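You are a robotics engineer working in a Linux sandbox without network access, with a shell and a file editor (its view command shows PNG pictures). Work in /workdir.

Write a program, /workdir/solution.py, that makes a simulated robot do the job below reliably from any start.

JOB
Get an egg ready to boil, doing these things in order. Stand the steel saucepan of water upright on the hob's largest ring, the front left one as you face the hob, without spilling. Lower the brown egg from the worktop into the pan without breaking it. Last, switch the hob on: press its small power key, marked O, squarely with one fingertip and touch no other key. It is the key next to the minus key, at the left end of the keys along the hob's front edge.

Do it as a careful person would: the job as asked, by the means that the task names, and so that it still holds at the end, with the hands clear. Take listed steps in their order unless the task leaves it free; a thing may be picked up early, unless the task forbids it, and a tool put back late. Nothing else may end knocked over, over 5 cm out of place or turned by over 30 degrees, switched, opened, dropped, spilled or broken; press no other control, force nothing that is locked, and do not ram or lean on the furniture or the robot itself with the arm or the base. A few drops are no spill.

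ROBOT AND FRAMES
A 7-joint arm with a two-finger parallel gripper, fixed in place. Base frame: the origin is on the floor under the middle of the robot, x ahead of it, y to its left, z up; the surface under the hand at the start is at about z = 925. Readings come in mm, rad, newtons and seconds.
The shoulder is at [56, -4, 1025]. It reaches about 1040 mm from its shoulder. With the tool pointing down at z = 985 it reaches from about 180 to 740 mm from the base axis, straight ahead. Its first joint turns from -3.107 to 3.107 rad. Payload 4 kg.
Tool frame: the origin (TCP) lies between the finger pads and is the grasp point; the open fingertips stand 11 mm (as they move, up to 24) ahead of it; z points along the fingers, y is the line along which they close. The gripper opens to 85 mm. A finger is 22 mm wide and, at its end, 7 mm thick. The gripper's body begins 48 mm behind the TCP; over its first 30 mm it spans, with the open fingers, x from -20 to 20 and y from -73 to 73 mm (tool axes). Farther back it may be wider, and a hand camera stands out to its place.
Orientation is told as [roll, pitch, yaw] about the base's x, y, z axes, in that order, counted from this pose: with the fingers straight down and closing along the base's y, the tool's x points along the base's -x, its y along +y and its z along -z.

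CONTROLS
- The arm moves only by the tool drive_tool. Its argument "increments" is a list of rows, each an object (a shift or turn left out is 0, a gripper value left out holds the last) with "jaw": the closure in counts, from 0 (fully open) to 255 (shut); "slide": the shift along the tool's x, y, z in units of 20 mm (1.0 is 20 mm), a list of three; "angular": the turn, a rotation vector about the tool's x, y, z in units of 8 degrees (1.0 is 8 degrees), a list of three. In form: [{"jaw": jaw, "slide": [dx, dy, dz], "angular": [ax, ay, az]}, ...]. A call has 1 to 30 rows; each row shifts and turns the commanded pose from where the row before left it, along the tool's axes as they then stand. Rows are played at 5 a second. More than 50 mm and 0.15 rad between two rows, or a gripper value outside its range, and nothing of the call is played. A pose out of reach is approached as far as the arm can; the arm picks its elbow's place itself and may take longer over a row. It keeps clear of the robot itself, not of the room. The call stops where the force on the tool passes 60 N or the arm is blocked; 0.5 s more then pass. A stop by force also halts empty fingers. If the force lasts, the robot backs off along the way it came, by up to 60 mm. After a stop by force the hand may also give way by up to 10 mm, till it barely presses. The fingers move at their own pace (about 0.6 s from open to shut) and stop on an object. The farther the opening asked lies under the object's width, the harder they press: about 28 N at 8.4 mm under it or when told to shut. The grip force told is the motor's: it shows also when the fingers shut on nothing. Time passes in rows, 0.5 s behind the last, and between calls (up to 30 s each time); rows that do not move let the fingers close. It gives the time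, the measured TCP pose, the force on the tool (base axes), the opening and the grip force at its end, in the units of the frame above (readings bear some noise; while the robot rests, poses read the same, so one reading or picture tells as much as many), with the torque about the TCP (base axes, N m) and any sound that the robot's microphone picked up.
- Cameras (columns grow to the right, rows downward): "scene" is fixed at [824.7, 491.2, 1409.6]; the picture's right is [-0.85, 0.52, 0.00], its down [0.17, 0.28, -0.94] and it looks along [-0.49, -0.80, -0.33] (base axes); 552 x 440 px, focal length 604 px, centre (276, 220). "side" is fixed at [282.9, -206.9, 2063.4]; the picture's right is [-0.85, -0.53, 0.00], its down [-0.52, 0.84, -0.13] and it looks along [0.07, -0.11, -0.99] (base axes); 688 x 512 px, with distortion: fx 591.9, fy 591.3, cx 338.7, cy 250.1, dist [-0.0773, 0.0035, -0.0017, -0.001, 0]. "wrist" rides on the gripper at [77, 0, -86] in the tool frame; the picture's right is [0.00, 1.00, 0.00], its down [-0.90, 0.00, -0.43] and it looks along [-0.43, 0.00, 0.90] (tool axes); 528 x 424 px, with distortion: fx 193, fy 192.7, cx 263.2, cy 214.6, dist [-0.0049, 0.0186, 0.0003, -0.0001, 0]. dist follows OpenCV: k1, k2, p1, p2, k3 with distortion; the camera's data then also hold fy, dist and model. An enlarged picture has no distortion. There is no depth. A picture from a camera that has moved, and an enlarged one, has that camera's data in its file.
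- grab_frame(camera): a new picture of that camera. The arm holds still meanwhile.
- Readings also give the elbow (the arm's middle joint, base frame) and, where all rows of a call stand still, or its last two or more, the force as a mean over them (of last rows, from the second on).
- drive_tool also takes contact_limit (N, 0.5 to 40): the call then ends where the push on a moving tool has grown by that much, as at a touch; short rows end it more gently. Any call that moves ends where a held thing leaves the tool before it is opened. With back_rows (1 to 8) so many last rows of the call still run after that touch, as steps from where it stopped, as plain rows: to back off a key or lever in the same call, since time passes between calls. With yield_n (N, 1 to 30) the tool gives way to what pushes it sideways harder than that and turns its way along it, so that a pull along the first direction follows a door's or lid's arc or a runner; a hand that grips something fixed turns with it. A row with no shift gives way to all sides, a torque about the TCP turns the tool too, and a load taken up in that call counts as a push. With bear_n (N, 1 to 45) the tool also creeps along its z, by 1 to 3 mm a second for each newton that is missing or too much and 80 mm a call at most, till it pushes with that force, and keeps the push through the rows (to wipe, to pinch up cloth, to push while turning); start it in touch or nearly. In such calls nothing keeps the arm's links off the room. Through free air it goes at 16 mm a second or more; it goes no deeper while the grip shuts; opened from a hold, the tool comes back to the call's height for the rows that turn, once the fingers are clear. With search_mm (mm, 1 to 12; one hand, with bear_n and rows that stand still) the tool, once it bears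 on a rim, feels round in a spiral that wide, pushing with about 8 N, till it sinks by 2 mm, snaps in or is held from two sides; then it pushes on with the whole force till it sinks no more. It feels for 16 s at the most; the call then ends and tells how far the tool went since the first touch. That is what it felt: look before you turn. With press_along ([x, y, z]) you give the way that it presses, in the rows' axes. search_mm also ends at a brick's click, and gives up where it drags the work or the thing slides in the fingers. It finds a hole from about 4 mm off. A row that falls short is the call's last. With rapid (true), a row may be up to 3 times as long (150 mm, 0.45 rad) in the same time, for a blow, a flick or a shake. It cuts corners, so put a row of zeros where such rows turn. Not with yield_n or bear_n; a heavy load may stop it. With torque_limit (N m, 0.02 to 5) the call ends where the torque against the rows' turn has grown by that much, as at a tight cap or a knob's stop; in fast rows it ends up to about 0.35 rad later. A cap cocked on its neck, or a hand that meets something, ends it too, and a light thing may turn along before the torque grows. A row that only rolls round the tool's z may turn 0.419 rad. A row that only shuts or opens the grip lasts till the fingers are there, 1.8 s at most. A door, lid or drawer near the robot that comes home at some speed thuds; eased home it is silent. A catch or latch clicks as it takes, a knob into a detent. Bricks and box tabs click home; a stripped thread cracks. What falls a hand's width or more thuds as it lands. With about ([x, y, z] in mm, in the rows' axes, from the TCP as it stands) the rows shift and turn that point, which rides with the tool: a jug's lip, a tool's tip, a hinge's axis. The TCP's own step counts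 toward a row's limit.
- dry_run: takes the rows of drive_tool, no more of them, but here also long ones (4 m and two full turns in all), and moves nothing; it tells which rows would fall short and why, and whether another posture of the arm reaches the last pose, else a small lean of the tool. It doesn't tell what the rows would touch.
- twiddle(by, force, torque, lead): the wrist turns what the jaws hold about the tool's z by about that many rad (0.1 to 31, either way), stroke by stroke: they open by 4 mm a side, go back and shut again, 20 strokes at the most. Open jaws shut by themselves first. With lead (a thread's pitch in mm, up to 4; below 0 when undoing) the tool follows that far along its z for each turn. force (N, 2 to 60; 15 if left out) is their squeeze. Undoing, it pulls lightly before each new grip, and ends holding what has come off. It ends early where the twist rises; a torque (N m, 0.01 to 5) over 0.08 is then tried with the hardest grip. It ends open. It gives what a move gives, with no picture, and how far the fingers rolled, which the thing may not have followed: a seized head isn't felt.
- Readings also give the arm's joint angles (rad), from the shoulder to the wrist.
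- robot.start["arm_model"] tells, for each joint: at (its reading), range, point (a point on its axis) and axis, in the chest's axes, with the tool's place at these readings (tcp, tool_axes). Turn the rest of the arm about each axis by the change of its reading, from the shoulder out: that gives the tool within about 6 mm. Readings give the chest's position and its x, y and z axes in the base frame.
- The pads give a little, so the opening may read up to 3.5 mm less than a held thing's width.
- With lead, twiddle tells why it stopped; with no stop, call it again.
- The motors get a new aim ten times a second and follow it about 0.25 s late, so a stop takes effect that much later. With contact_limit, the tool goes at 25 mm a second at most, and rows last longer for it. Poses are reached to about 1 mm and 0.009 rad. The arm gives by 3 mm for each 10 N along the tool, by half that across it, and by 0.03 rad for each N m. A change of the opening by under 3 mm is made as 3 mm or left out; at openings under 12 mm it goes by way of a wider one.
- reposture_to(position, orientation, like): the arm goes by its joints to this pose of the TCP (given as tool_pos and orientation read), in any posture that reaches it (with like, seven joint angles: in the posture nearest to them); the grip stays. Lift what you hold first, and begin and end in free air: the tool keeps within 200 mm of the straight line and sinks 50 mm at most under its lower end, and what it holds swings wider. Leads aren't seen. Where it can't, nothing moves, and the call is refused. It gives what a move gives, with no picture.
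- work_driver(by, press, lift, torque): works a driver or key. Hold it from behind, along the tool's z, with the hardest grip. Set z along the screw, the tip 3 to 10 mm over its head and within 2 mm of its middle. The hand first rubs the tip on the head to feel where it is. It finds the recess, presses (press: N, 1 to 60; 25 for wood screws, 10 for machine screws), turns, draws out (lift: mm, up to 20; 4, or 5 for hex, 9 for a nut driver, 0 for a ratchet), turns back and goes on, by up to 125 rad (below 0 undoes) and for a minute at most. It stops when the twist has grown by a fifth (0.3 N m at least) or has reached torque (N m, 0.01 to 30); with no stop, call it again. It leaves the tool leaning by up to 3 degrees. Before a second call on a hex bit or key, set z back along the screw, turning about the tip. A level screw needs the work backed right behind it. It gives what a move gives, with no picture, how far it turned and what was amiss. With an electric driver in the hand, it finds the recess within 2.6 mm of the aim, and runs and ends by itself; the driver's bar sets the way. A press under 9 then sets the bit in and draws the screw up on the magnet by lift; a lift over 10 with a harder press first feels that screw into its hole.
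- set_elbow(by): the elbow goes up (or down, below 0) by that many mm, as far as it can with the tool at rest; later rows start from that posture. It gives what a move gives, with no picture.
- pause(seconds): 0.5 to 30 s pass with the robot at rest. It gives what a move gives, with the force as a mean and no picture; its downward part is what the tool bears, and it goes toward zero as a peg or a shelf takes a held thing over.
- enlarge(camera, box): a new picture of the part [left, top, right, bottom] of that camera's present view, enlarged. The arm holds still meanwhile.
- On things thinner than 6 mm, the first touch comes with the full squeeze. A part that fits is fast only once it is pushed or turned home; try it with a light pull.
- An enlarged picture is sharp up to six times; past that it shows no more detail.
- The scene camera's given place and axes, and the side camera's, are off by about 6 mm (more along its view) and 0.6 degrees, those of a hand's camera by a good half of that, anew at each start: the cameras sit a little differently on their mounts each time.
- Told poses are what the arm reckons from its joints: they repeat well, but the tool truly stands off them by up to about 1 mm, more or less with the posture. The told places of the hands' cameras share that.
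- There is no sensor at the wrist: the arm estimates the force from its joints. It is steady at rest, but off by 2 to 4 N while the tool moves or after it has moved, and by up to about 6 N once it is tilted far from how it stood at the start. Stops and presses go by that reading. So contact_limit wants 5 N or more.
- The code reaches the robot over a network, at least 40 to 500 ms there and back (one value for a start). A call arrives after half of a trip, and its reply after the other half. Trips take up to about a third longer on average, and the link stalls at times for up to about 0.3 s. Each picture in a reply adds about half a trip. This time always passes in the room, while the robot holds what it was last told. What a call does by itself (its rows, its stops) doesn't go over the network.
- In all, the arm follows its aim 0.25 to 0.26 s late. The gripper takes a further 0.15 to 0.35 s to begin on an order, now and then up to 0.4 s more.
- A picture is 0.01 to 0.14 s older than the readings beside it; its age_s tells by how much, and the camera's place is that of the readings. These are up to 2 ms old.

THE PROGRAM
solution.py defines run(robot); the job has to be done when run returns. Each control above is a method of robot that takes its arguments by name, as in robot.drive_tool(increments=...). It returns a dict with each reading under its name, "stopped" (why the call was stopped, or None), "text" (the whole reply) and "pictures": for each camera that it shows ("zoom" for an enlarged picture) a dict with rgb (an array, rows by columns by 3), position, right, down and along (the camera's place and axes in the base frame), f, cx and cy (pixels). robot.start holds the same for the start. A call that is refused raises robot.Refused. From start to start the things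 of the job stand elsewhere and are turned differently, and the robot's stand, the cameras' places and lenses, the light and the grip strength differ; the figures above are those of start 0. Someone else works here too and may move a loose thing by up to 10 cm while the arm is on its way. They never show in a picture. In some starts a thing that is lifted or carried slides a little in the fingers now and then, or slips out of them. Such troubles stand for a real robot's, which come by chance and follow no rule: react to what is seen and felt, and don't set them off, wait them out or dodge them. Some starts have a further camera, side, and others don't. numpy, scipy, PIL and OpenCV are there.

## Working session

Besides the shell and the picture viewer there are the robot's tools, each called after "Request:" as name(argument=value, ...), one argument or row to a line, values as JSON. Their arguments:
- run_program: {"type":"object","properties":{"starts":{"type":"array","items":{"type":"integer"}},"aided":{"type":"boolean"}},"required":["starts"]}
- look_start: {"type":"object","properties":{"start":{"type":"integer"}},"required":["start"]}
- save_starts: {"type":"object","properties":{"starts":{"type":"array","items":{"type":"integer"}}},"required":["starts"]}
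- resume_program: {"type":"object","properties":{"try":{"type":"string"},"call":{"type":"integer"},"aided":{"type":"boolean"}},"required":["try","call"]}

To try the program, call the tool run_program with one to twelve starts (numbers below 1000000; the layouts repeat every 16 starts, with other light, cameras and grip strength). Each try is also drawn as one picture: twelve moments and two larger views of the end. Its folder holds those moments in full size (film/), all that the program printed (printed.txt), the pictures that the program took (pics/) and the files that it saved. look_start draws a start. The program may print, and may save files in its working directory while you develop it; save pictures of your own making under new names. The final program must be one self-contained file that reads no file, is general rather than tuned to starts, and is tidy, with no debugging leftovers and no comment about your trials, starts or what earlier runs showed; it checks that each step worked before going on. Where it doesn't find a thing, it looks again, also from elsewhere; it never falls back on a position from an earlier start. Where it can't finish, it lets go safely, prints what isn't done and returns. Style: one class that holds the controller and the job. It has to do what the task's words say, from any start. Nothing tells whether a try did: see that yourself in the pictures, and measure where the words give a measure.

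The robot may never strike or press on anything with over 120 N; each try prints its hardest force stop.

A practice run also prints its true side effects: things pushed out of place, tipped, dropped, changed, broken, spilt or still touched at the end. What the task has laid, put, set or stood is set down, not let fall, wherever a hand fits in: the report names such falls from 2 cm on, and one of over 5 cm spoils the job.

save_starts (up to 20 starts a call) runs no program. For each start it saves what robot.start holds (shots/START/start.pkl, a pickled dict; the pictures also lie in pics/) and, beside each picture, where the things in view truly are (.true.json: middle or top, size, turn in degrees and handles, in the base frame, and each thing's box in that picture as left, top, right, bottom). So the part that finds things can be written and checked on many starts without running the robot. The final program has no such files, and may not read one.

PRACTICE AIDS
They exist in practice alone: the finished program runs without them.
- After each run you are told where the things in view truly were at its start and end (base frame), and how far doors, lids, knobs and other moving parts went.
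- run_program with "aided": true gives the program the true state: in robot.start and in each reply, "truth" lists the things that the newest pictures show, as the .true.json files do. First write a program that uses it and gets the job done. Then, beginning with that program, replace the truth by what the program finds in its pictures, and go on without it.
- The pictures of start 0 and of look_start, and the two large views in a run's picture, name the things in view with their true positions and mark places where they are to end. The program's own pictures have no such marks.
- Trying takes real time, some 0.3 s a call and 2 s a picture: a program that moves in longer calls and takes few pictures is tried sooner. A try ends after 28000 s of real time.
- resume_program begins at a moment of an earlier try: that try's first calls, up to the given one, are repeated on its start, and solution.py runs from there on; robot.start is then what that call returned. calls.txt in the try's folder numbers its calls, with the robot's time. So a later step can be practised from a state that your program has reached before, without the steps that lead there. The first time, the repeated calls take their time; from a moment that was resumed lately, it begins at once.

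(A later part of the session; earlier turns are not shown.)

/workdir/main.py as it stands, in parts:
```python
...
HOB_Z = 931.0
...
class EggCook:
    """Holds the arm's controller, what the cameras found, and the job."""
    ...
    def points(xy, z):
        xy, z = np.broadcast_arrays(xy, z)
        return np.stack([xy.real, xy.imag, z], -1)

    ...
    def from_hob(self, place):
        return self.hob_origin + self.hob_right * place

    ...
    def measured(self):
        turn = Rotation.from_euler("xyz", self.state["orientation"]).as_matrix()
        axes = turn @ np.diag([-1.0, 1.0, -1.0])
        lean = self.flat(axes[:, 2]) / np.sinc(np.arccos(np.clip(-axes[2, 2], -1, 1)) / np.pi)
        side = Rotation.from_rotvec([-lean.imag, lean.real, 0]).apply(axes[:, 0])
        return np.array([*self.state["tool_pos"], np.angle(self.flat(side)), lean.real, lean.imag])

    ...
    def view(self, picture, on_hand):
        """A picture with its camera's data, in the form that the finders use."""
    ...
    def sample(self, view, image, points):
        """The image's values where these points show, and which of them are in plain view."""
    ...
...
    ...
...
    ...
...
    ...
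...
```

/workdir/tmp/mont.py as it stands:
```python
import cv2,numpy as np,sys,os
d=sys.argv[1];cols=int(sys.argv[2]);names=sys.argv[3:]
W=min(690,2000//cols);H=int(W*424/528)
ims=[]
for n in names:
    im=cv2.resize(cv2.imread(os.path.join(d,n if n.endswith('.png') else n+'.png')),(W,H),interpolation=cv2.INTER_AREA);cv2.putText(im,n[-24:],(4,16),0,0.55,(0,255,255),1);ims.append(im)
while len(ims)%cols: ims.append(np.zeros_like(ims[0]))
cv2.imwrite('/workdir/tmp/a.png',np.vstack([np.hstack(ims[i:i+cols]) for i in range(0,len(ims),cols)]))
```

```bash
        return cv2.remap(image, pixels, None, cv2.INTER_LINEAR, None, cv2.BORDER_REPLICATE), seen

    def look_at(self, xy, z, distance, turn=0.0):
        """Takes the hand's camera over a place and returns its picture."""
        away = self.outward(xy)
        if self.hob_origin is not None:
            away = np.sqrt(away / (1j * self.hob_right)) * 1j * self.hob_right

        def make(lean):
            pose = self.pose(xy, z, np.angle(away) + turn, lean)
            pose[:3] -= self.axes(pose) @ (distance * SIGHT + CAMERA_AT)
            pose[2] = max(pose[2], TRAVEL_Z)
            return pose

        self.travel(self.least_lean(make, away))
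        return self.snap()

    @staticmethod
    def grid(low, high, cell):
        return (np.arange(low.real, high.real, cell)[None, :]
                + 1j * np.arange(low.imag, high.imag, cell)[:, None])

    @staticmethod
    def offsets(radius, cell):
        steps = cell * np.arange(-int(radius / cell), int(radius / cell) + 1)
        return steps[None, :] + 1j * steps[:, None]

    @staticmethod
    def peaks(score, count, apart):
        """The indices of the highest separate maxima."""
        top = score >= cv2.dilate(score, np.ones((apart, apart), np.uint8))
        order = np.argsort(-score[top])[:count]
        return [tuple(index) for index in np.argwhere(top)[order]]

    @staticmethod
    def crest(profiles, steps):
        """Where each profile is highest, between its samples, and how high."""
        index = np.clip(profiles.argmax(1), 1, len(steps) - 2)
        before, top, after = (profiles[np.arange(len(index)), index + k] for k in (-1, 0, 1))
        shift = np.clip(0.5 * (after - before) / np.maximum(2 * top - before - after, 1e-6), -1, 1)
        return steps[index] + shift * (steps[1] - steps[0]), top

    # ------------------------------------------------------------------ finding the hob

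    @staticmethod
    def markings(view):
        """How much each pixel looks like thin, bright print on dark glass."""
        grey = view["log"].mean(2)
        ground = cv2.morphologyEx(grey, cv2.MORPH_OPEN, np.ones((7, 7), np.uint8))
        return grey - ground

    def spot_hob(self, view):
        """Searches a picture for the pattern of rings.  Returns (score, origin, right)."""
        cell = 5.0
        grid = self.grid(-1300 - 1300j, 1300 + 1300j, cell)
        lines = cv2.GaussianBlur(np.clip(self.markings(view) / 0.4, 0, 1), (0, 0), 0.8)
        lines, seen = self.sample(view, lines, self.points(grid, HOB_Z))
        offsets = np.abs(self.offsets(135, cell))
        fits = []
        for _, radius in RINGS:
            band, wide = (np.exp(-0.5 * ((offsets - radius) / width) ** 2) for width in (4, 11))
            fit = fftconvolve(lines * seen, band / band.sum() - wide / wide.sum(), "same")
            fits.append(fit.astype(np.float32))
        near = [cv2.dilate(fit, np.ones((3, 3), np.uint8)) for fit in fits]
        best = (0.0, None, None)
        for right in np.exp(1j * np.radians(np.arange(0, 360, 2))):
            score = fits[0].copy()
            for (centre, _), fit in zip(RINGS[1:], near[1:]):
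                shift = -centre * right / cell
                score += np.roll(fit, (round(shift.imag), round(shift.real)), (0, 1))
            score *= ((grid / right).imag > -FRONT_EDGE) & (np.abs(grid) < 1000)
            if score.max() > best[0]:
                best = (score.max(), grid.flat[score.argmax()], right)
        return best

    def ring_rays(self, view, window):
        """Rays, in the camera's axes, to the rings' lines near where they are expected."""
        lines = self.markings(view)
        steps = np.arange(-window, window + 0.1, 0.5)
        around = np.exp(1j * np.linspace(0, 2 * np.pi, 90, endpoint=False))
        position, axes = self.placed(view)
        found = []
        for centre, radius in RINGS:
            places = self.from_hob(centre + around[:, None] * (radius + steps))
            profiles, seen = self.sample(view, lines, self.points(places, HOB_Z))
            shift, height = self.crest(cv2.GaussianBlur(profiles, (9, 1), 2), steps)
            good = seen.all(1) & (height > 0.25) & (np.abs(shift) < window - 1)
            points = self.points(self.from_hob(centre + around * (radius + shift)), HOB_Z)
            found.append((points[good] - position) @ axes.T)
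        return found

    def fit_hob(self, views):
        """Fits the hob's place and the camera's seat on the hand to the rings in these views.
        Returns whether the rings bear the fit out."""
        spread = np.array([3, 3, 3, 0.005, 0.005, 0.005])

        def misses(guess, rays):
            origin, right = complex(*guess[:2]), np.exp(1j * guess[2])
            result = []
            for view, per_ring in zip(views, rays):
                position, axes = self.placed(view, guess[3:] * spread)
                for (centre, radius), local in zip(RINGS, per_ring):
                    way = local @ axes
                    hit = self.flat(position + way * (HOB_Z - position[2]) / way[:, 2:])
                    result.append(np.abs(hit - origin - right * centre) - radius)
            return np.concatenate(result + [guess[3:]])

        for window, scale in ((24, 4.0), (10, 1.0), (5, 0.5)):
            rays = [self.ring_rays(view, window) for view in views]
            guess = np.r_[self.hob_origin.real, self.hob_origin.imag, np.angle(self.hob_right),
                          self.mount / spread]
            fit = least_squares(misses, guess, args=(rays,), loss="cauchy", f_scale=scale,
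                                x_scale=[1, 1, 0.005] + [0.3] * 6)
            self.hob_origin, self.hob_right = complex(*fit.x[:2]), np.exp(1j * fit.x[2])
            self.mount = fit.x[3:] * spread
        counts = np.array([[len(local) for local in per_ring] for per_ring in rays])
        return (counts[:, 0].min() > 45 and counts[:, 1:].sum(1).min() > 30
                and np.median(np.abs(fit.fun)) < 0.8)

    def hob_sightings(self):
        """Likely places of the hob: first from where the arm stands, then looking around."""
        views = [self.view(picture, name == "wrist")
                 for name, picture in self.robot.start["pictures"].items()]
        yield from sorted(map(self.spot_hob, views), key=lambda sighting: -sighting[0])
        home = self.pose(self.flat(self.robot_start()), self.robot_start()[2], 0.0)
        for swing in (0.0, -0.6, 0.6, -1.2, 1.2):
            way = self.outward(self.flat(home)) * np.exp(1j * swing)
            self.hob_origin = None
            self.go(self.pose(self.flat(self.shoulder) + 400 * way, home[2], np.angle(way), 0.6 * way))
            yield self.spot_hob(self.snap())

    def robot_start(self):
        return np.array(self.robot.start["tool_pos"])

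    def find_hob(self):
        """Finds the hob, and calibrates the hand's camera on its rings."""
        for score, origin, right in self.hob_sightings():
            if score < 0.15:
                continue
            self.hob_origin, self.hob_right, self.mount = origin, right, np.zeros(6)
            views = []
            for place, turn in ((60 + 20j, 0.0), (40 - 30j, 1.4), (60 - 30j, -1.4)):
                views.append(self.look_at(self.from_hob(place), HOB_Z, 300, turn))
                if not self.fit_hob(views):
                    break
            else:
                return
        raise RuntimeError("the hob was not found")

    # ------------------------------------------------------------------ finding the pan

    def fit_rim(self, view, centre, foot_z):
        """Fits the rim near a centre.  Returns the centre and the share of the rim that fits."""
        around = np.exp(1j * np.linspace(0, 2 * np.pi, 120, endpoint=False))
        for window in (10, 6, 5):
            steps = np.arange(-window, window + 0.1, 0.5)
            places = centre + around[:, None] * (RIM_RADIUS + steps)
            values, seen = self.sample(view, view["log"], self.points(places, foot_z + PAN_HEIGHT))
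            slope = np.linalg.norm(np.gradient(values, 0.5, axis=1), axis=2)
            shift, height = self.crest(cv2.GaussianBlur(slope, (13, 1), 2.5), steps)
            seen = seen.all(1)
            if seen.sum() < 40:
                return centre, 0.0
            edge = (centre + around * (RIM_RADIUS + shift))[seen]
            fit = least_squares(lambda c: np.abs(edge - complex(*c)) - RIM_RADIUS,
                                [centre.real, centre.imag], loss="cauchy", f_scale=1.5)
            centre = complex(*fit.x)
        return centre, np.mean((np.abs(fit.fun) < 2.5) & (height[seen] > 0.04))

    def fit_handle(self, view, centre, foot_z):
        """The direction in which a dark rod leaves the pan, and how clearly it does."""
        ways = np.exp(1j * np.radians(np.arange(0, 360, 1.0)))
        along = np.arange(110, HANDLE_END - 8, 6.0)
        grey = view["log"].mean(2)
        strips = []
        for aside in (-19, -6, 0, 6, 19):
            places = centre + ways[:, None] * (along + 1j * aside)
            strips.append(self.sample(view, grey, self.points(places, foot_z + 82 + 0.125 * along)))
        values, seen = map(np.array, zip(*strips))
        contrast = np.minimum(values[0], values[4]) - values[1:4].mean(0)
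        score = (np.clip(contrast, 0, 1.2) * seen.all(0)).mean(1)
        score = np.convolve(np.tile(score, 3), np.ones(3) / 3, "same")[360:720]
        return ways[score.argmax()], score.max()

    def spot_pan(self, view, foot_z, near, within):
        """Searches a picture for the pan's rim.  Returns (centre, share that fits), best first."""
        cell = 2.0
        span = (within + 100) * (1 + 1j)
        grid = self.grid(near - span, near + span, cell)
        values, seen = self.sample(view, view["log"], self.points(grid, foot_z + PAN_HEIGHT))
        slope = np.gradient(values, axis=1) + 1j * np.gradient(values, axis=0)
        edges = (slope ** 2).sum(2) / ((np.abs(slope) ** 2).sum(2) + 0.08 ** 2) * seen
        offsets = self.offsets(92, cell)
        band = np.exp(-0.5 * ((np.abs(offsets) - RIM_RADIUS) / 2) ** 2)
        score = fftconvolve(edges, band * np.exp(-2j * np.angle(offsets)) / band.sum(), "same").real
        score = (score * (np.abs(grid - near) < within)).astype(np.float32)
        fits = [self.fit_rim(view, grid[index], foot_z)
                for index in self.peaks(score, 4, 9) if score[index] > 0.15]
        return [fit for fit in fits if fit[1] > 0.65]

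    def see_pan(self, view, near, within):
        """Notes the pan and its handle if the picture shows them standing on the worktop."""
        for centre, _ in self.spot_pan(view, WORKTOP_Z, near, within):
            handle, clarity = self.fit_handle(view, centre, WORKTOP_Z)
            if clarity > 0.3 and FRONT_EDGE < self.to_hob(centre).imag < BACK_EDGE:
                self.pan, self.handle = centre, handle
                return True
        return False

    def search_places(self, last):
        """Where to look for a loose thing, and with what turn of the hand."""
        if last is not None:
            yield last, 0.0
            yield last, 0.9
        for place, turn in ((-400 - 100j, 0.0), (-280 - 130j, -0.9), (-540 - 100j, 0.9),
                            (-680 - 150j, 0.0), (-100 - 100j, 0.0), (250 - 150j, 0.0)):
            yield self.from_hob(place), turn

    def find_pan(self):
        """Finds the pan, and looks a second time from right above it."""
        for place, turn in self.search_places(self.pan):
            if self.see_pan(self.look_at(place, WORKTOP_Z + 45, 320, turn), place, 330):
                if abs(self.pan - place) < 40:
                    return
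                if self.see_pan(self.look_at(self.pan, WORKTOP_Z + 45, 320), self.pan, 130):
                    return
        raise RuntimeError("the saucepan was not found")

    # ------------------------------------------------------------------ finding the egg

    @staticmethod
    def brownness(view):
        return view["log"] @ np.array([1.0, -0.3, -0.7], np.float32)

    def fit_egg(self, view, centre, z):
        """Fits the egg's outline near a centre.  Returns (centre, long axis) or None."""
        position, _ = self.placed(view)
        brown = self.brownness(view)
        around = np.linspace(0, 2 * np.pi, 48, endpoint=False)
        steps = np.arange(11, 38, 0.5)

        def misses(guess, rays):
            frame = Rotation.from_euler("z", guess[2]).as_matrix() / (EGG_AXES * guess[3])
            start, ways = (position - [guess[0], guess[1], z]) @ frame, rays @ frame
            gap = np.linalg.norm(np.cross(start, ways), axis=1) / np.linalg.norm(ways, axis=1)
            return (gap - 1) * EGG_AXES[1]

        for _ in range(2):
            middle = self.points(centre, z)
            sides = np.linalg.svd((middle - position)[None])[2][1:]
            spokes = np.c_[np.cos(around), np.sin(around)] @ sides
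            values, seen = self.sample(view, brown, middle + spokes[:, None] * steps[:, None])
            fall = cv2.GaussianBlur(-np.gradient(values, axis=1), (9, 1), 1.5)
            radius, _ = self.crest(fall, steps)
            seen = (seen | (steps > radius[:, None] + 2)).all(1)
            if seen.sum() < 36:
                return None
            rays = (middle + spokes * radius[:, None] - position)[seen]
            fit = min((least_squares(misses, [centre.real, centre.imag, angle, 1.0], args=(rays,),
                                     loss="cauchy", x_scale=[1, 1, 0.1, 0.05])
                       for angle in (0.0, 1.0, 2.0)), key=lambda result: result.cost)
            centre = complex(*fit.x[:2])
        if abs(fit.x[3] - 1) > 0.15 or np.mean(np.abs(fit.fun) < 1.5) < 0.7:
            return None
        return centre, np.exp(1j * fit.x[2])

    def brown_spots(self, view, z, near, within):
        """The places of egg-sized patches that are browner than their surroundings."""
        cell = 2.0
        span = (within + 50) * (1 + 1j)
        grid = self.grid(near - span, near + span, cell)
        brown, seen = self.sample(view, self.brownness(view), self.points(grid, z))
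        distance = np.abs(self.offsets(46, cell))
        means = []
        for mask in (distance < 16, (distance > 34) & (distance < 46)):
            share = fftconvolve(seen, mask / mask.sum(), "same")
            means.append(fftconvolve(brown * seen, mask / mask.sum(), "same") / np.maximum(share, 0.01))
            seen_enough = share > 0.3
        score = ((means[0] - means[1]) * seen * seen_enough * (np.abs(grid - near) < within))
        score = score.astype(np.float32)
        return [grid[index] for index in self.peaks(score, 6, 15) if score[index] > 0.12]

    def see_egg(self, view, near, within):
        """Notes the egg if the picture shows it lying on the worktop."""
        z = WORKTOP_Z + EGG_AXES[2]
        for spot in self.brown_spots(view, z, near, within):
            place = self.to_hob(spot)
            if not FRONT_EDGE - 5 < place.imag < APPLIANCE_CORNER.imag + 40:
                continue
            if self.pan is not None and abs(spot - self.pan) < PAN_RADIUS + 10:
                continue
            found = self.fit_egg(view, spot, z)
            if found:
                self.egg, self.egg_axis = found
                return True
        return False

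    def find_egg(self):
        for place, turn in self.search_places(self.egg):
            if self.see_egg(self.look_at(place, WORKTOP_Z, 330, turn), place, 330):
                return
        raise RuntimeError("the egg was not found")

    # ------------------------------------------------------------------ the saucepan

    @staticmethod
    def appliance_gap(places):
        """The distance to the wall and to the back strip where the kettle and the jars stand."""
        past = places - APPLIANCE_CORNER
        outside = np.hypot(np.maximum(past.real, 0), np.maximum(-past.imag, 0))
        inside = np.minimum(np.maximum(past.real, -past.imag), 0)
        return np.minimum(outside + inside, BACK_EDGE - places.imag)

    def rim_grip(self, centre, side, hand, pitch, z):
        """The pose that pinches the pan's wall on that side, with the camera to that hand."""
        heading = side * 1j * hand
        return self.pose(centre + RIM_GRIP_RADIUS * side, z, np.angle(heading),
                         pitch * heading - WALL_FLARE * side)

    def plan_carry(self):
        """Chooses the grip on the rim, a low way round the egg, and the turn for the handle."""
        start, egg = self.to_hob(self.pan), self.to_hob(self.egg)
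        handle = self.handle / self.hob_right
        t = np.linspace(0, 1, 25)
        bends = (start / 2 + self.grid(-300 - 300j, 301 + 301j, 30.0)).reshape(-1, 1)
        paths = (1 - t) ** 2 * start + 2 * t * (1 - t) * bends

        def crowding(gap, wanted):
            least = np.minimum(gap[..., 0] - 1, 12)
            return (0.1 * (np.maximum(wanted - gap, 0) ** 2).mean(-1)
                    + 1e4 * (gap.min(-1) < least))

        egg_cost = crowding(np.abs(paths - egg) - PAN_RADIUS - EGG_AXES[0], 70)
        path_cost = (0.2 * np.abs(np.diff(paths)).sum(1) + np.minimum(egg_cost, 2000)
                     + crowding(self.appliance_gap(paths) - PAN_RADIUS, 40)
                     + crowding(paths.imag - FRONT_EDGE - 50, 50))
        sides, hands, pitches = (each.reshape(-1, 1) for each in np.meshgrid(
            np.exp(1j * np.radians(np.arange(0, 360, 10))), [1, -1], [0.0, 0.25, 0.5]))
        from_handle = np.angle(handle / sides)[:, 0]
        grip_cost = (200 * pitches[:, 0] + 12 * np.abs(np.abs(from_handle) - 1.2)
                     + 1e4 * (np.abs(from_handle) < np.where(from_handle * hands[:, 0] > 0, 1.3, 0.7)))
        best = None
        for turn in np.radians(np.arange(-150, 151, 15)):
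            end = handle * np.exp(1j * turn)
            end_cost = (15 * abs(turn) + 1e4 * (abs(np.angle(end / POWER_KEY)) < 1.15)
                        + 60 * max(-end.imag, 0)
                        + 3 * max(150 - np.abs(end * np.linspace(100, HANDLE_END, 8) - egg).min(), 0))
            for begin in (0.0, 0.5):
                spin = np.exp(1j * turn * np.clip((t - begin) / (1 - begin), 0, 1))
                gap = np.minimum(*(self.appliance_gap(paths + reach * handle * spin)
                                   for reach in (160, HANDLE_END))) - 11
                cost = path_cost + crowding(gap, 40)
                way = cost.argmin()
                over_egg = egg_cost[way] >= 2000
                z = WORKTOP_Z + PAN_HEIGHT - RIM_GRIP_DEPTH + (65 if over_egg else 28)
                poses = self.rim_grip(self.from_hob(paths[way]), sides * spin * self.hob_right,
                                      hands, pitches, z)
                leeway = self.leeway(poses).min(1)
                total = (cost[way] + end_cost + grip_cost + 1e4 * (leeway < 0)
                         + 1.5 * np.maximum(25 - leeway, 0))
                grip = total.argmin()
                if best is None or total[grip] < best[0]:
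                    best = total[grip], poses[grip], end * self.hob_right
        if best[0] >= 1e4:
            raise RuntimeError("there is no clear way for the saucepan")
        return best[1:]

    def take_pan(self, foot_z):
        """Pinches the rim.  Returns the poses of the carry, or None if it has to be tried anew."""
        carry, end_handle = self.plan_carry()
        hold = carry[0].copy()
        hold[2] = foot_z + PAN_HEIGHT - RIM_GRIP_DEPTH
        self.travel(self.raised(hold, TRAVEL_Z))
        view = self.snap()
        egg = self.egg
        self.see_egg(view, egg, 130)
        sightings = self.spot_pan(view, foot_z, self.pan, 130)
        if not sightings or abs(sightings[0][0] - self.pan) > 8 or abs(self.egg - egg) > 15:
            return None
        self.grip(48)
        above = hold + [0, 0, RIM_GRIP_DEPTH + 35, 0, 0, 0]
        self.go(above)
        if self.move(hold, 5, contact_limit=8) is None and 1.5 < self.grip(0) < 12:
            self.load = "pan"
            return carry, end_handle
        self.grip(48)
        self.go(above)
        return None

    def set_pan_down(self, foot_z):
        """Lowers the pan till it stands, lets go and lifts the fingers out."""
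        down = self.aim.copy()
        down[2] = foot_z + PAN_HEIGHT - RIM_GRIP_DEPTH
        self.move(down, 2, contact_limit=14)
        self.grip(20)
        self.grip(48)
        self.load = None
        self.aim = self.measured()
        self.go(self.raised(self.aim, foot_z + PAN_HEIGHT + 40), 10)

    def carry_pan(self, carry):
        """Lifts the pan, takes it to the ring and sets it down."""
        stopped = self.move(carry[0], 4)
        self.lift_force()
        if not stopped:
            stopped = self.follow(carry[1:], contact_limit=15)
        self.lift_force()
        self.set_pan_down(HOB_Z)

    def stand_pan(self):
        for _ in range(6):
            self.grip(FULL_OPENING)
            self.find_pan()
            if self.egg is None:
                self.find_egg()
            taken = self.take_pan(WORKTOP_Z)
            if taken is None:
                continue
            self.carry_pan(taken[0])
            self.grip(FULL_OPENING)
            view = self.look_at(self.hob_origin, HOB_Z + 45, 280)
            sightings = self.spot_pan(view, HOB_Z, self.hob_origin, 100)
            if sightings and abs(sightings[0][0] - self.hob_origin) < 15:
                self.pan, self.handle = sightings[0][0], taken[1]
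                return
        raise RuntimeError("the saucepan could not be set on the ring")

    # ------------------------------------------------------------------ the egg

    def take_egg(self):
        z = WORKTOP_Z + EGG_AXES[2] + EGG_GRIP_ABOVE
        options = [self.pose(self.egg, z, np.angle(sign * self.egg_axis)) for sign in (1, -1)]
        hold = min(options, key=lambda pose: abs(self.twist(pose)))
        self.travel(hold + [0, 0, 75, 0, 0, 0])
        before, axis = self.egg, self.egg_axis
        if not self.see_egg(self.snap(), before, 130) or abs(self.egg - before) > 10:
            return False
        hold = self.pose(self.egg, z, hold[3] + np.angle((self.egg_axis / axis) ** 2) / 2)
        self.grip(68)
        self.go(hold + [0, 0, 45, 0, 0, 0])
        if self.move(hold, 4, contact_limit=6) is None:
            self.snap()
            self.grip(46)
            if 37.5 < self.grip(34.5) < 45:
                self.load = "egg"
                return True
        self.grip(68)
        return False

    def lower_egg(self):
        for _ in range(6):
            self.grip(FULL_OPENING)
            self.find_egg()
            if not self.take_egg():
                continue
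            self.go(self.aim + [0, 0, 15, 0, 0, 0], 5)
            self.snap()
            away = self.outward(self.pan)
            z = HOB_Z + PAN_FLOOR + EGG_AXES[2] + EGG_GRIP_ABOVE

            def make(lean):
                rest = self.pose(self.pan + 45 * lean, z, np.angle(away), lean)
                back = np.r_[-self.axes(rest)[:, 2] / np.cos(abs(lean)), 0, 0, 0]
                return np.array([rest + rise * back for rise in (105, 15, -8)])

            over, low, deep = self.least_lean(make, away)
            self.go(self.raised(self.aim, over[2] + 25), 20)
            self.go(self.raised(over, over[2] + 25), 20)
            self.go(over)
            self.snap()
            self.move(low, 5, contact_limit=7)
            self.snap()
            self.move(deep, 1, contact_limit=5)
            self.snap()
            self.grip(50)
            self.load = None
            self.go(over, 10)
            self.grip(FULL_OPENING)
            self.look_at(self.pan, HOB_Z + 45, 280)
            return
        raise RuntimeError("the egg could not be put into the pan")

    # ------------------------------------------------------------------ the power key

    def switch_on(self):
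        key = self.from_hob(POWER_KEY)
        self.look_at(key, HOB_Z, 200)
        opening = self.grip(40)
        xy = self.from_hob(POWER_KEY - 1j * (opening / 2 + 3.5))
        touch = self.pose(xy, KEY_TOP_Z + 21, np.angle(self.hob_right))
        self.travel(touch + [0, 0, 30, 0, 0, 0])
        self.go(touch + [0, 0, 7, 0, 0, 0], 6)
        self.snap()
        clicks = self.clicks
        self.move(touch - [0, 0, 10, 0, 0, 0], 1, contact_limit=7)
        self.go(touch + [0, 0, 30, 0, 0, 0])
        if self.clicks == clicks:
            raise RuntimeError("the power key did not click")

    # ------------------------------------------------------------------ the job

    def work(self):
        self.unwind()
        self.find_hob()
        self.stand_pan()
        self.lower_egg()
        self.switch_on()
        self.go(self.raised(self.aim, TRAVEL_Z + 50))


def run(robot):
    EggCook(robot).work()
E
cat > tmp/t_hob.py <<'E'
import sys,pickle,glob,time,types; sys.path[:0]=['/workdir','/workdir/tmp']
import numpy as np, main
from tr import truth
for d in sorted(glob.glob('/workdir/shots/*'),key=lambda s:int(s.split('/')[-1])):
    i=d.split('/')[-1];s=pickle.load(open(d+'/start.pkl','rb'));c=main.EggCook(types.SimpleNamespace(start=s));o=complex(*truth(i)['hob front left ring']['top'][:2])
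    t=time.time();out=[]
    for n,p in s['pictures'].items():
        sc,org,r=c.spot_hob(c.view(p,n=='wrist'))
        out.append('%s %.2f d%4.0f a%4.0f'%(n,sc,abs(org-o),(np.degrees(np.angle(r))+135+180)%360-180))
    print(i,' | '.join(out),'%.1fs'%(time.time()-t))
E
python3 tmp/t_hob.py
```

```text
0 scene 0.61 d  25 a  -1 | wrist 0.52 d   9 a  -1 | side 1.01 d  12 a  -1 0.9s
1 scene 0.62 d  33 a  -1 | wrist 0.38 d   8 a   1 | side 1.07 d   9 a  -1 0.9s
2 scene 0.86 d  10 a  -1 | wrist 0.44 d   2 a  -1 | side 0.93 d   3 a  -1 1.0s
3 scene 0.31 d   6 a   3 | wrist 0.33 d   3 a  -1 | side 0.87 d   9 a  -1 1.0s
4 scene 0.44 d   5 a   1 | wrist 0.33 d   2 a  -1 | side 1.11 d   5 a   1 1.0s
5 scene 0.67 d  13 a  -1 | wrist 0.46 d   2 a   1 | side 0.56 d  10 a  -1 0.9s
6 scene 0.44 d  22 a   1 | wrist 0.32 d  13 a  -1 | side 0.90 d   6 a  -1 0.9s
7 scene 0.53 d  54 a   1 | wrist 0.08 d 307 a -19 | side 1.04 d   5 a  -1 0.9s
8 scene 0.29 d   2 a  -1 | wrist 0.52 d   3 a  -1 | side 0.93 d   6 a  -1 0.9s
9 scene 0.40 d   8 a  -1 | wrist 0.37 d   5 a  -1 | side 0.53 d   6 a  -1 0.9s
10 scene 0.79 d  15 a   1 | wrist 0.65 d   5 a  -1 | side 1.08 d   9 a   1 0.9s
11 scene 0.41 d   9 a  -1 | wrist 0.52 d   2 a  -3 | side 0.79 d   8 a  -1 0.9s
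12 scene 0.28 d  22 a  -1 | wrist 0.15 d 400 a  23 | side 0.73 d   5 a  -1 1.0s
13 scene 0.64 d   6 a   1 | wrist 0.12 d 358 a -27 | side 1.24 d   2 a  -1 1.1s
14 scene 0.47 d  37 a   1 | wrist 0.07 d 517 a  31 | side 0.67 d   3 a  -1 1.1s
15 scene 0.26 d   9 a  -3 | wrist 0.59 d   7 a  -3 | side 0.87 d   4 a  -1 1.1s
16 scene 0.45 d   6 a   1 | wrist 0.43 d   6 a  -1 | side 0.97 d   6 a  -1 1.1s
17 scene 0.57 d  35 a   1 | wrist 0.09 d 394 a -59 | side 0.86 d   6 a   1 1.1s
18 scene 0.26 d  14 a  -1 | wrist 0.33 d   5 a  -3 | side 0.75 d   5 a  -1 1.1s
19 scene 0.33 d  17 a  -1 | wrist 0.21 d   9 a  -3 | side 0.92 d  15 a   1 1.1s
20 scene 0.38 d  13 a   1 | wrist 0.16 d   5 a  -1 | side 1.11 d   6 a  -1 1.1s
21 scene 0.66 d  10 a  -1 | wrist 0.13 d   2 a  49 | side 0.99 d  20 a  -1 1.1s
22 scene 0.49 d  14 a  -1 | wrist 0.47 d   5 a  -3 | side 1.09 d  12 a  -1 1.0s
23 scene 0.34 d  12 a  -3 | wrist 0.45 d   5 a  -1 | side 0.78 d   6 a  -1 1.0s
24 scene 0.88 d  16 a  -1 | wrist 0.49 d  13 a  -1 | side 0.70 d   8 a   1 1.1s
25 scene 0.44 d  25 a  -1 | wrist 0.14 d   2 a  45 | side 0.56 d  10 a  -1 1.1s
26 scene 0.40 d  48 a   1 | wrist 0.47 d   9 a  -1 | side 0.97 d   2 a  -1 1.1s
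27 scene 0.42 d  15 a   1 | wrist 0.23 d  10 a  -1 | side 0.93 d   3 a  -1 1.1s
28 scene 0.58 d  17 a   1 | wrist 0.26 d   2 a  -1 | side 0.75 d   5 a  -1 1.1s
29 scene 0.44 d  24 a   1 | wrist 0.56 d   3 a  -1 | side 0.83 d   3 a  -1 1.0s
30 scene 0.64 d  33 a   1 | wrist 0.54 d   6 a  -1 | side 0.97 d   5 a  -1 1.0s
31 scene 0.37 d  26 a  -1 | wrist 0.47 d   3 a  -1 | side 1.15 d  13 a  -1 1.0s
1000 scene 0.48 d   3 a  -1 | wrist 0.59 d   3 a  -1 | side 0.57 d   6 a  -1 1.0s
5001 scene 0.33 d   6 a  -1 | wrist 0.51 d   5 a   1 | side 0.99 d   6 a  -1 1.0s
77778 scene 0.32 d   3 a  -1 | wrist 0.54 d   9 a  -1 | side 0.71 d   9 a  -1 1.0s
123459 scene 0.81 d   9 a  -1 | wrist 0.47 d   3 a   1 | side 1.05 d   2 a  -1 1.0s
```

```bash
cd /workdir; python3 - <<'E'
s=open('main.py').read()
s=s.replace('''                views.append(self.look_at(self.from_hob(place), HOB_Z, 300, turn))
                if not self.fit_hob(views):
''','''                views.append(self.look_at(self.from_hob(place), HOB_Z, 300, turn))
                if len(views) == 1:
                    _, self.hob_origin, self.hob_right = self.spot_hob(views[0])
                if self.hob_origin is None or not self.fit_hob(views):
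''')
open('main.py','w').write(s)
E
cat > dev.py <<'E'


import pickle as _pk, traceback as _tb
_LOG = open('log.txt', 'w')
def _f(x):
    if isinstance(x, (complex, np.complexfloating)):
        return '(%.1f,%.1f)' % (x.real, x.imag) if abs(x) > 1.01 else '<%.1f>' % np.degrees(np.angle(x))
    if isinstance(x, (float, np.floating)): return '%.2f' % x
    if isinstance(x, dict): return 'view'
    if isinstance(x, np.ndarray): return str(np.round(x, 2).tolist()) if x.size <= 6 else 'arr%s' % (x.shape,)
    if isinstance(x, (list, tuple)): return '[' + ' '.join(map(_f, x)) + ']'
    return str(x)
def log(*a):
    _LOG.write(' '.join(map(_f, a)) + '\n'); _LOG.flush()
class Dev(EggCook):
    T = {}; n = 0; k = 0
    def call(self, name, **a):
        r = super().call(name, **a); self.k += 1
        for t in r.get('truth') or []: self.T[t['name']] = t
        if name != 'grab_frame' and name != 'enlarge':
            o = {k: v for k, v in a.items() if k in ('contact_limit', 'back_rows')}
            rows = a.get('increments', [])
            log('  #%d' % self.k, name[:5], len(rows), rows[0].get('jaw', '') if rows else '', str(o) if o else '', 't', r.get('t'), self.measured(), 'F', r.get('ft_force'), 'op', r.get('opening'), r.get('grip_force'), 'j4/7', r['joint angles'][3], r['joint angles'][6], 'STOP ' + r['stopped'][:90] if r['stopped'] else '')
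        if 'heard' in r: log('  HEARD', r['heard'], self.k)
        if r.get('pictures'):
            pic = list(r['pictures'].values())[0]; self.n += 1
            seen = [t['name'] for t in r.get('truth') or []]
            _pk.dump(dict(pic=pic, cam=a.get('camera'), T=dict(self.T), seen=seen, state={k: v for k, v in self.state.items() if k not in ('pictures',)}, mount=self.mount, hob=(self.hob_origin, self.hob_right), pan=self.pan, egg=self.egg, load=self.load, by=[f.name for f in _tb.extract_stack()[-8:-1] if f.name != 'w']), open('p%02d.pkl' % self.n, 'wb'))
            cv2.imwrite('p%02d.jpg' % self.n, pic['rgb'][:, :, ::-1])
            tr = ''
            if 'saucepan' in seen:
                p = self.T['saucepan']; y = np.exp(1j * np.radians(p['yaw']))
                tr += ' pan %s %s tilt %s z %s' % (_f(complex(*p['centre'][:2]) - 76 * y), p['yaw'], p['tilt'], p['foot_top_z'][0])
            if 'egg' in seen:
                p = self.T['egg']; tr += ' egg %s %s' % (p['centre'], p['yaw'])
            log('  #%d PIC %d' % (self.k, self.n), tr)
        return r
def _wrapm(name, show):
    f = getattr(EggCook, name, None)
    if f is None: return
    def w(self, *a, **k):
        r = f(self, *a, **k)
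        log(name, '->', r, *[getattr(self, s, None) for s in show])
        return r
    setattr(Dev, name, w)
for _n, _s in dict(spot_hob=[], fit_hob=['hob_origin', 'hob_right', 'mount'], see_pan=['pan', 'handle'], spot_pan=[], fit_handle=[], see_egg=['egg', 'egg_axis'], plan_carry=[], take_pan=[], take_egg=[], carry_pan=[], held_pan=[], held_egg=[], egg_in_pan=[], key_offset=[], stand_pan=[], lower_egg=[], switch_on=[]).items(): _wrapm(_n, _s)
def run(robot):
    try: Dev(robot).work()
    except Exception:
        log(_tb.format_exc()); print(_tb.format_exc()[-400:])
E
cat main.py dev.py > solution.py
```

```text
(no output)
```

Request:
run_program(
  starts=[4],
  aided=true,
)

```text
start 4: the program ran to its end; ended at 113 s after 53 calls; force stops 0; side effects: none; picture: runs/009_start4/film.png
truly, at the start (base frame, mm): saucepan middle [590.0, -358.0, 986.0], turned 37.0 degrees; hob front left ring top [290.0, -718.0, 931.0], turned -135.0 degrees; egg middle [338.0, -367.0, 945.0], turned 22.0 degrees; hob power key middle [159.0, -611.0, 931.0], slid to -0.0 (shut 0.0, open 2.0)
truly, at the end (base frame, mm): saucepan middle [352.0, -677.0, 992.0], turned 35.0 degrees; hob front left ring top [290.0, -718.0, 931.0], turned -135.0 degrees; egg middle [338.0, -367.0, 945.0], turned 22.0 degrees; hob power key middle [159.0, -611.0, 931.0], slid to -0.0 (shut 0.0, open 2.0); hob two zone key middle [31.0, -738.0, 931.0], slid to -0.0 (shut 0.0, open 2.0); hob three zone key middle [3.0, -767.0, 931.0], slid to -0.0 (shut 0.0, open 2.0); hob one zone key middle [60.0, -710.0, 931.0], slid to -0.0 (shut 0.0, open 2.0); hob four zone key middle [-25.0, -795.0, 931.0], slid to -0.0 (shut 0.0, open 2.0); hob plus key middle [102.0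, -667.0, 931.0], slid to -0.0 (shut 0.0, open 2.0); hob minus key middle [130.0, -639.0, 931.0], slid to -0.0 (shut 0.0, open 2.0)
truly, parts that move: hob power key slides from 0 (shut) to 2 (open) mm: -0 at the start, -0 to -0 on the way, -0 at the end; hob minus key slides from 0 (shut) to 2 (open) mm: -0 at the start, -0 to -0 on the way, -0 at the end; hob plus key slides from 0 (shut) to 2 (open) mm: -0 at the start, -0 to -0 on the way, -0 at the end; hob one zone key slides from 0 (shut) to 2 (open) mm: -0 at the start, -0 to -0 on the way, -0 at the end; hob two zone key slides from 0 (shut) to 2 (open) mm: -0 at the start, -0 to -0 on the way, -0 at the end; hob three zone key slides from 0 (shut) to 2 (open) mm: -0 at the start, -0 to -0 on the way, -0 at the end; hob four zone key slides from 0 (shut) to 2 (open) mm: -0 at the start, -0 to -0 on the way, -0 at the end; cutlery drawer slides from 0 (shut) to 410 (open) mm: 0 at the start, 0 to 0 on the way, 0 at the end
ork()
         ~~~~~~~~~~~~~~~^^
  File "solution.py", line 774, in work
    self.stand_pan()
    ~~~~~~~~~~~~~~^^
  File "solution.py", line 823, in w
    r = f(self, *a, **k)
  File "solution.py", line 682, in stand_pan
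    self.find_pan()
    ~~~~~~~~~~~~~^^
  File "solution.py", line 496, in find_pan
    raise RuntimeError("the saucepan was not found")
RuntimeError: the saucepan was not found
```

```bash
cd /workdir/runs/009_start4; cut -c1-210 log.txt | head -70; python3 /workdir/tmp/mont.py . 4 $(ls p0*.jpg | head -8 | sed 's/$//') 2>/dev/null || (sed -i "s/n if n.endswith('.png')/n if n.endswith(('.png','.jpg'))/" /workdir/tmp/mont.py; python3 /workdir/tmp/mont.py . 4 $(ls p0*.jpg | head -8))
```

```text
  #1 repos 0   t 7.00 [261.5, -270.9, 1238.5, -0.93, -0.0, -0.0] F [0.00 0.90 -0.80] op 85.20 0.10 j4/7 1.14 0.01 
spot_hob -> [0.44 (295.0,-720.0) <-134.0>]
spot_hob -> [0.33 (290.0,-720.0) <-136.0>]
spot_hob -> [1.11 (285.0,-720.0) <-134.0>]
  #2 drive 15   t 11.90 [204.8, -685.4, 1115.4, -1.05, 0.17, -0.29] F [-1.00 0.70 1.00] op 85.20 0.00 j4/7 0.47 0.39 
  #3 PIC 1  pan (529.3,-403.7) 37.0 tilt 0 z 925.0 egg [338.0, -367.0, 945.0] 22.0
spot_hob -> [0.63 (290.0,-720.0) <-136.0>]
fit_hob -> True (287.8,-717.1) <-135.1> [0.0, -0.07, 2.33, 0.01, 0.0, 0.0]
  #4 drive 11   t 15.40 [170.5, -679.3, 1128.3, 0.34, 0.16, -0.28] F [0.80 -0.50 0.50] op 85.20 0.00 j4/7 0.43 1.78 
  #5 PIC 2  pan (529.3,-403.7) 37.0 tilt 0 z 925.0 egg [338.0, -367.0, 945.0] 22.0
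fit_hob -> True (289.8,-718.1) <-134.8> [-1.02, -2.5, 1.95, 0.01, 0.0, 0.01]
  #6 drive 22   t 20.80 [226.8, -661.8, 1129.5, -2.47, 0.15, -0.26] F [-1.80 0.00 0.10] op 85.20 0.10 j4/7 0.44 -1.06 
  #7 PIC 3  pan (529.3,-403.7) 37.0 tilt 0 z 925.0 egg [338.0, -367.0, 945.0] 22.0
fit_hob -> True (289.7,-718.4) <-134.7> [-0.8, -2.45, 2.05, 0.01, 0.0, 0.01]
  #8 drive 4 0  t 22.60 [226.5, -661.9, 1129.6, -2.46, 0.15, -0.26] F [-1.80 -0.20 0.00] op 85.20 0.10 j4/7 0.44 -1.05 
  #9 drive 16   t 26.50 [468.1, -346.1, 1197.7, -0.77, 0.01, -0.0] F [0.20 1.00 0.50] op 85.20 0.00 j4/7 0.43 -0.06 
  #10 drive 1   t 27.30 [469.9, -342.4, 1198.7, -0.76, 0.01, -0.0] F [-0.30 0.50 -0.10] op 85.20 0.00 j4/7 0.43 -0.06 
  #11 drive 1   t 28.20 [471.3, -340.8, 1198.7, -0.75, 0.01, -0.01] F [-0.10 -0.60 0.20] op 85.20 0.00 j4/7 0.43 -0.05 
  #12 PIC 4  pan (529.3,-403.7) 37.0 tilt 0 z 925.0 egg [338.0, -367.0, 945.0] 22.0
spot_pan -> [[(528.4,-404.0) 0.94] [(347.9,-647.3) 0.76]]
fit_handle -> [<36.0> 1.10]
see_pan -> True (528.4,-404.0) <36.0>
  #13 drive 2   t 29.60 [488.9, -367.5, 1197.0, -0.75, 0.06, -0.05] F [-0.60 1.10 0.30] op 85.20 0.00 j4/7 0.35 -0.04 
  #14 PIC 5  pan (529.3,-403.7) 37.0 tilt 0 z 925.0 egg [338.0, -367.0, 945.0] 22.0
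spot_pan -> [[(527.6,-403.1) 0.89]]
fit_handle -> [<36.0> 1.02]
see_pan -> True (527.6,-403.1) <36.0>
  #15 drive 2   t 30.90 [474.2, -340.6, 1165.9, -0.73, 0.0, -0.0] F [0.20 -0.70 1.30] op 85.20 0.10 j4/7 0.63 -0.05 
  #16 PIC 6  pan (529.3,-403.7) 37.0 tilt 0 z 925.0 egg [338.0, -367.0, 945.0] 22.0
see_egg -> True (337.0,-369.8) <-150.9>
plan_carry -> [arr(25, 6) <36.0>]
  #17 drive 15   t 35.00 [469.9, -346.1, 1100.1, -2.35, -0.14, -0.22] F [-1.20 -0.40 -0.30] op 85.20 0.00 j4/7 0.99 -1.65 
  #18 PIC 7  pan (529.3,-403.7) 37.0 tilt 0 z 925.0 egg [338.0, -367.0, 945.0] 22.0
see_egg -> True (335.7,-369.9) <22.8>
spot_pan -> [[(527.9,-403.6) 0.98]]
  #19 drive 4 111  t 37.20 [470.4, -345.7, 1099.8, -2.35, -0.14, -0.22] F [-0.80 -0.50 0.30] op 48.00 0.10 j4/7 0.99 -1.65 
  #20 drive 2   t 38.20 [470.1, -346.2, 1049.3, -2.35, -0.14, -0.22] F [-0.20 -0.50 1.40] op 48.00 0.00 j4/7 1.14 -1.68 
  #21 drive 11  {'contact_limit': 8} t 41.10 [469.7, -346.2, 994.8, -2.35, -0.14, -0.22] F [-0.50 -1.00 -0.10] op 48.00 0.10 j4/7 1.27 -1.70 
  #22 drive 4 255  t 44.00 [471.0, -345.7, 995.5, -2.34, -0.13, -0.22] F [0.90 -0.40 0.50] op 2.80 29.70 j4/7 1.28 -1.70 
take_pan -> [arr(25, 6) <36.0>]
  #23 drive 7   t 46.20 [468.6, -345.5, 1022.9, -2.35, -0.14, -0.22] F [0.60 -0.50 -10.40] op 3.10 29.40 j4/7 1.22 -1.69 
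  #24 pause 0   t 47.30 [469.4, -345.5, 1022.8, -2.35, -0.13, -0.22] F [-0.20 -0.80 -10.20] op 3.10 30.50 j4/7 1.22 -1.69 
  #25 drive 24  {'contact_limit': 15} t 64.70 [232.2, -661.8, 1023.7, -2.35, -0.14, -0.22] F [-1.30 -0.30 -9.20] op 3.10 29.50 j4/7 0.65 -1.01 
  #26 pause 0   t 65.80 [232.3, -661.9, 1023.6, -2.35, -0.14, -0.22] F [-1.30 -0.30 -9.40] op 3.10 29.60 j4/7 0.65 -1.01 
  #27 drive 11  {'contact_limit': 14} t 68.70 [232.5, -661.8, 1002.9, -2.35, -0.13, -0.23] F [0.30 -1.20 -8.00] op 2.80 29.70 j4/7 0.74 -1.01 
  #28 drive 4 195  t 71.30 [231.9, -662.2, 1001.5, -2.35, -0.14, -0.22] F [0.60 -0.30 0.40] op 20.10 0.10 j4/7 0.73 -1.02 
  #29 drive 4 111  t 73.40 [232.2, -662.1, 1001.7, -2.35, -0.14, -0.22] F [0.20 -0.20 0.50] op 48.00 0.00 j4/7 0.73 -1.02 
  #30 drive 6   t 75.30 [232.3, -661.9, 1061.0, -2.35, -0.14, -0.22] F [0.70 0.30 -0.20] op 48.00 0.10 j4/7 0.48 -1.01 
carry_pan -> None
  #31 drive 4 0  t 77.30 [232.4, -661.9, 1061.1, -2.35, -0.14, -0.22] F [0.70 0.40 -0.10] op 84.90 0.00 j4/7 0.48 -1.01 
  #32 drive 2   t 78.30 [232.3, -661.9, 1100.6, -2.35, -0.12, -0.25] F [-0.60 -0.30 -0.10] op 84.90 0.10 j4/7 0.36 -1.00 
  #33 drive 13   t 81.60 [241.7, -640.5, 1149.3, -1.02, 0.15, -0.23] F [0.00 1.40 -0.10] op 84.90 0.10 j4/7 0.38 0.31 
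  #34 PIC 8  pan (289.7,-720.6) 35.0 tilt 0 z 931.0 egg [338.0, -367.0, 945.0] 22.0
spot_pan -> []
  #35 drive 4 0  t 83.40 [241.9, -640.3, 1149.3, -1.02, 0.15, -0.23] F [-0.60 1.00 0.00] op 84.90 0.10 j4/7 0.39 0.31 
  #36 drive 13   t 86.80 [487.9, -366.1, 1198.8, -0.74, 0.06, -0.06] F [-0.80 1.20 0.00] op 84.90 0.10 j4/7 0.37 -0.02 
  #37 PIC 9  pan (289.7,-720.6) 35.0 tilt 0 z 931.0 egg [338.0, -367.0, 945.0] 22.0
spot_pan -> [[(349.8,-653.9) 0.73]]
fit_handle -> [<29.0> 0.17]
see_pan -> False (527.6,-403.1) <36.0>
  #38 drive 8   t 89.50 [472.2, -389.5, 1198.0, 0.16, 0.09, -0.07] F [-0.10 0.90 0.00] op 84.90 0.10 j4/7 0.45 0.91 
  #39 PIC 10  pan (289.7,-720.6) 35.0 tilt 0 z 931.0 egg [338.0, -367.0, 945.0] 22.0
spot_pan -> []
see_pan -> False (527.6,-403.1) <36.0>
  #40 drive 8   t 92.10 [472.2, -345.2, 1201.4, -0.62, 0.02, -0.02] F [-0.30 -0.40 0.00] op 84.90 0.10 j4/7 0.43 0.06 
  #41 drive 2   t 93.10 [471.4, -341.2, 1200.3, -0.68, 0.01, -0.0] F [-0.10 0.10 0.20] op 84.90 0.10 j4/7 0.43 0.02 
  #42 drive 1   t 94.00 [472.7, -340.8, 1199.1, -0.7, 0.01, -0.01] F [-0.80 -0.30 1.30] op 84.90 0.00 j4/7 0.44 -0.01 
  #43 PIC 11  pan (289.7,-720.6) 35.0 tilt 0 z 931.0 egg [338.0, -367.0, 945.0] 22.0
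spot_pan -> [[(347.9,-646.7) 0.77]]
fit_handle -> [<94.0> 0.14]
```

View /workdir/tmp/a.png

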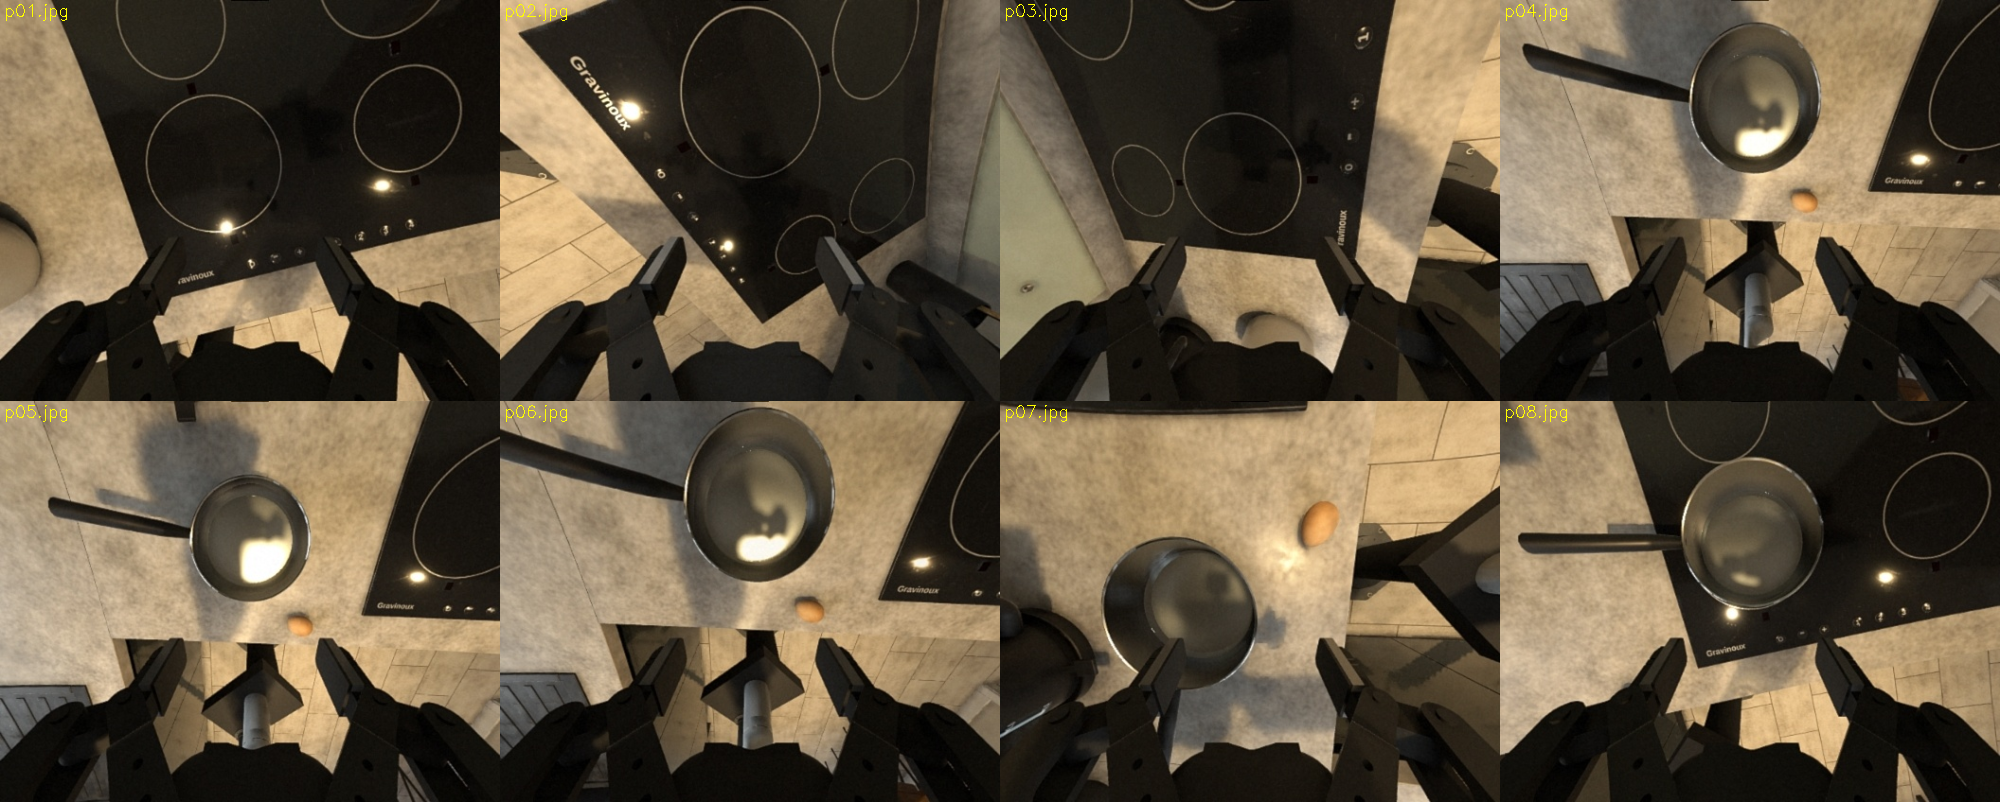

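```bash
cd /workdir; cat > tmp/ld.py <<'E'
import sys,pickle,glob,time,types,os; sys.path[:0]=['/workdir','/workdir/tmp']
import numpy as np, cv2, main
_S=pickle.load(open('/workdir/shots/0/start.pkl','rb'))
def load(f):
    d=pickle.load(open(f,'rb'));c=main.EggCook(types.SimpleNamespace(start=_S));c.state=d['state'];c.mount=d['mount'];c.hob_origin,c.hob_right=d['hob'];c.pan=d['pan'];c.egg=d['egg'];c.aim=c.measured()
    v=c.view(d['pic'],d['cam']=='wrist');T=d['T']
    if 'saucepan' in T:
        p=T['saucepan'];d['th']=np.exp(1j*np.radians(p['yaw']));d['tpan']=complex(*p['centre'][:2])-76*d['th'];d['tfoot']=p['foot_top_z'][0];d['tilt']=p['tilt']
    if 'egg' in T:
        d['tegg']=complex(*T['egg']['centre'][:2]);d['teggz']=T['egg']['centre'][2];d['tax']=np.exp(1j*np.radians(T['egg']['yaw']))
    return c,v,d
E
cat > tmp/o4.py <<'E'
from ld import *
ims=[]
for n in [4,5,6,7,8]:
    c,v,d=load(f'/workdir/runs/009_start4/p{n:02d}.pkl')
    a=np.exp(1j*np.linspace(0,6.283,900));r=np.arange(70,100,0.25)
    val,seen=c.sample(v,d['pic']['rgb'][:,:,::-1].copy(),c.points(d['tpan']+a[None]*r[:,None],d['tfoot']+90))
    val[int(15/.25),::10]=(0,255,0);val[int(10/.25),::10]=(0,0,255);val[-2:]=255
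    ims.append(val)
cv2.imwrite('/workdir/tmp/a.png',np.vstack(ims))
E
cd tmp; python3 o4.py
```

```text
(no output)
```

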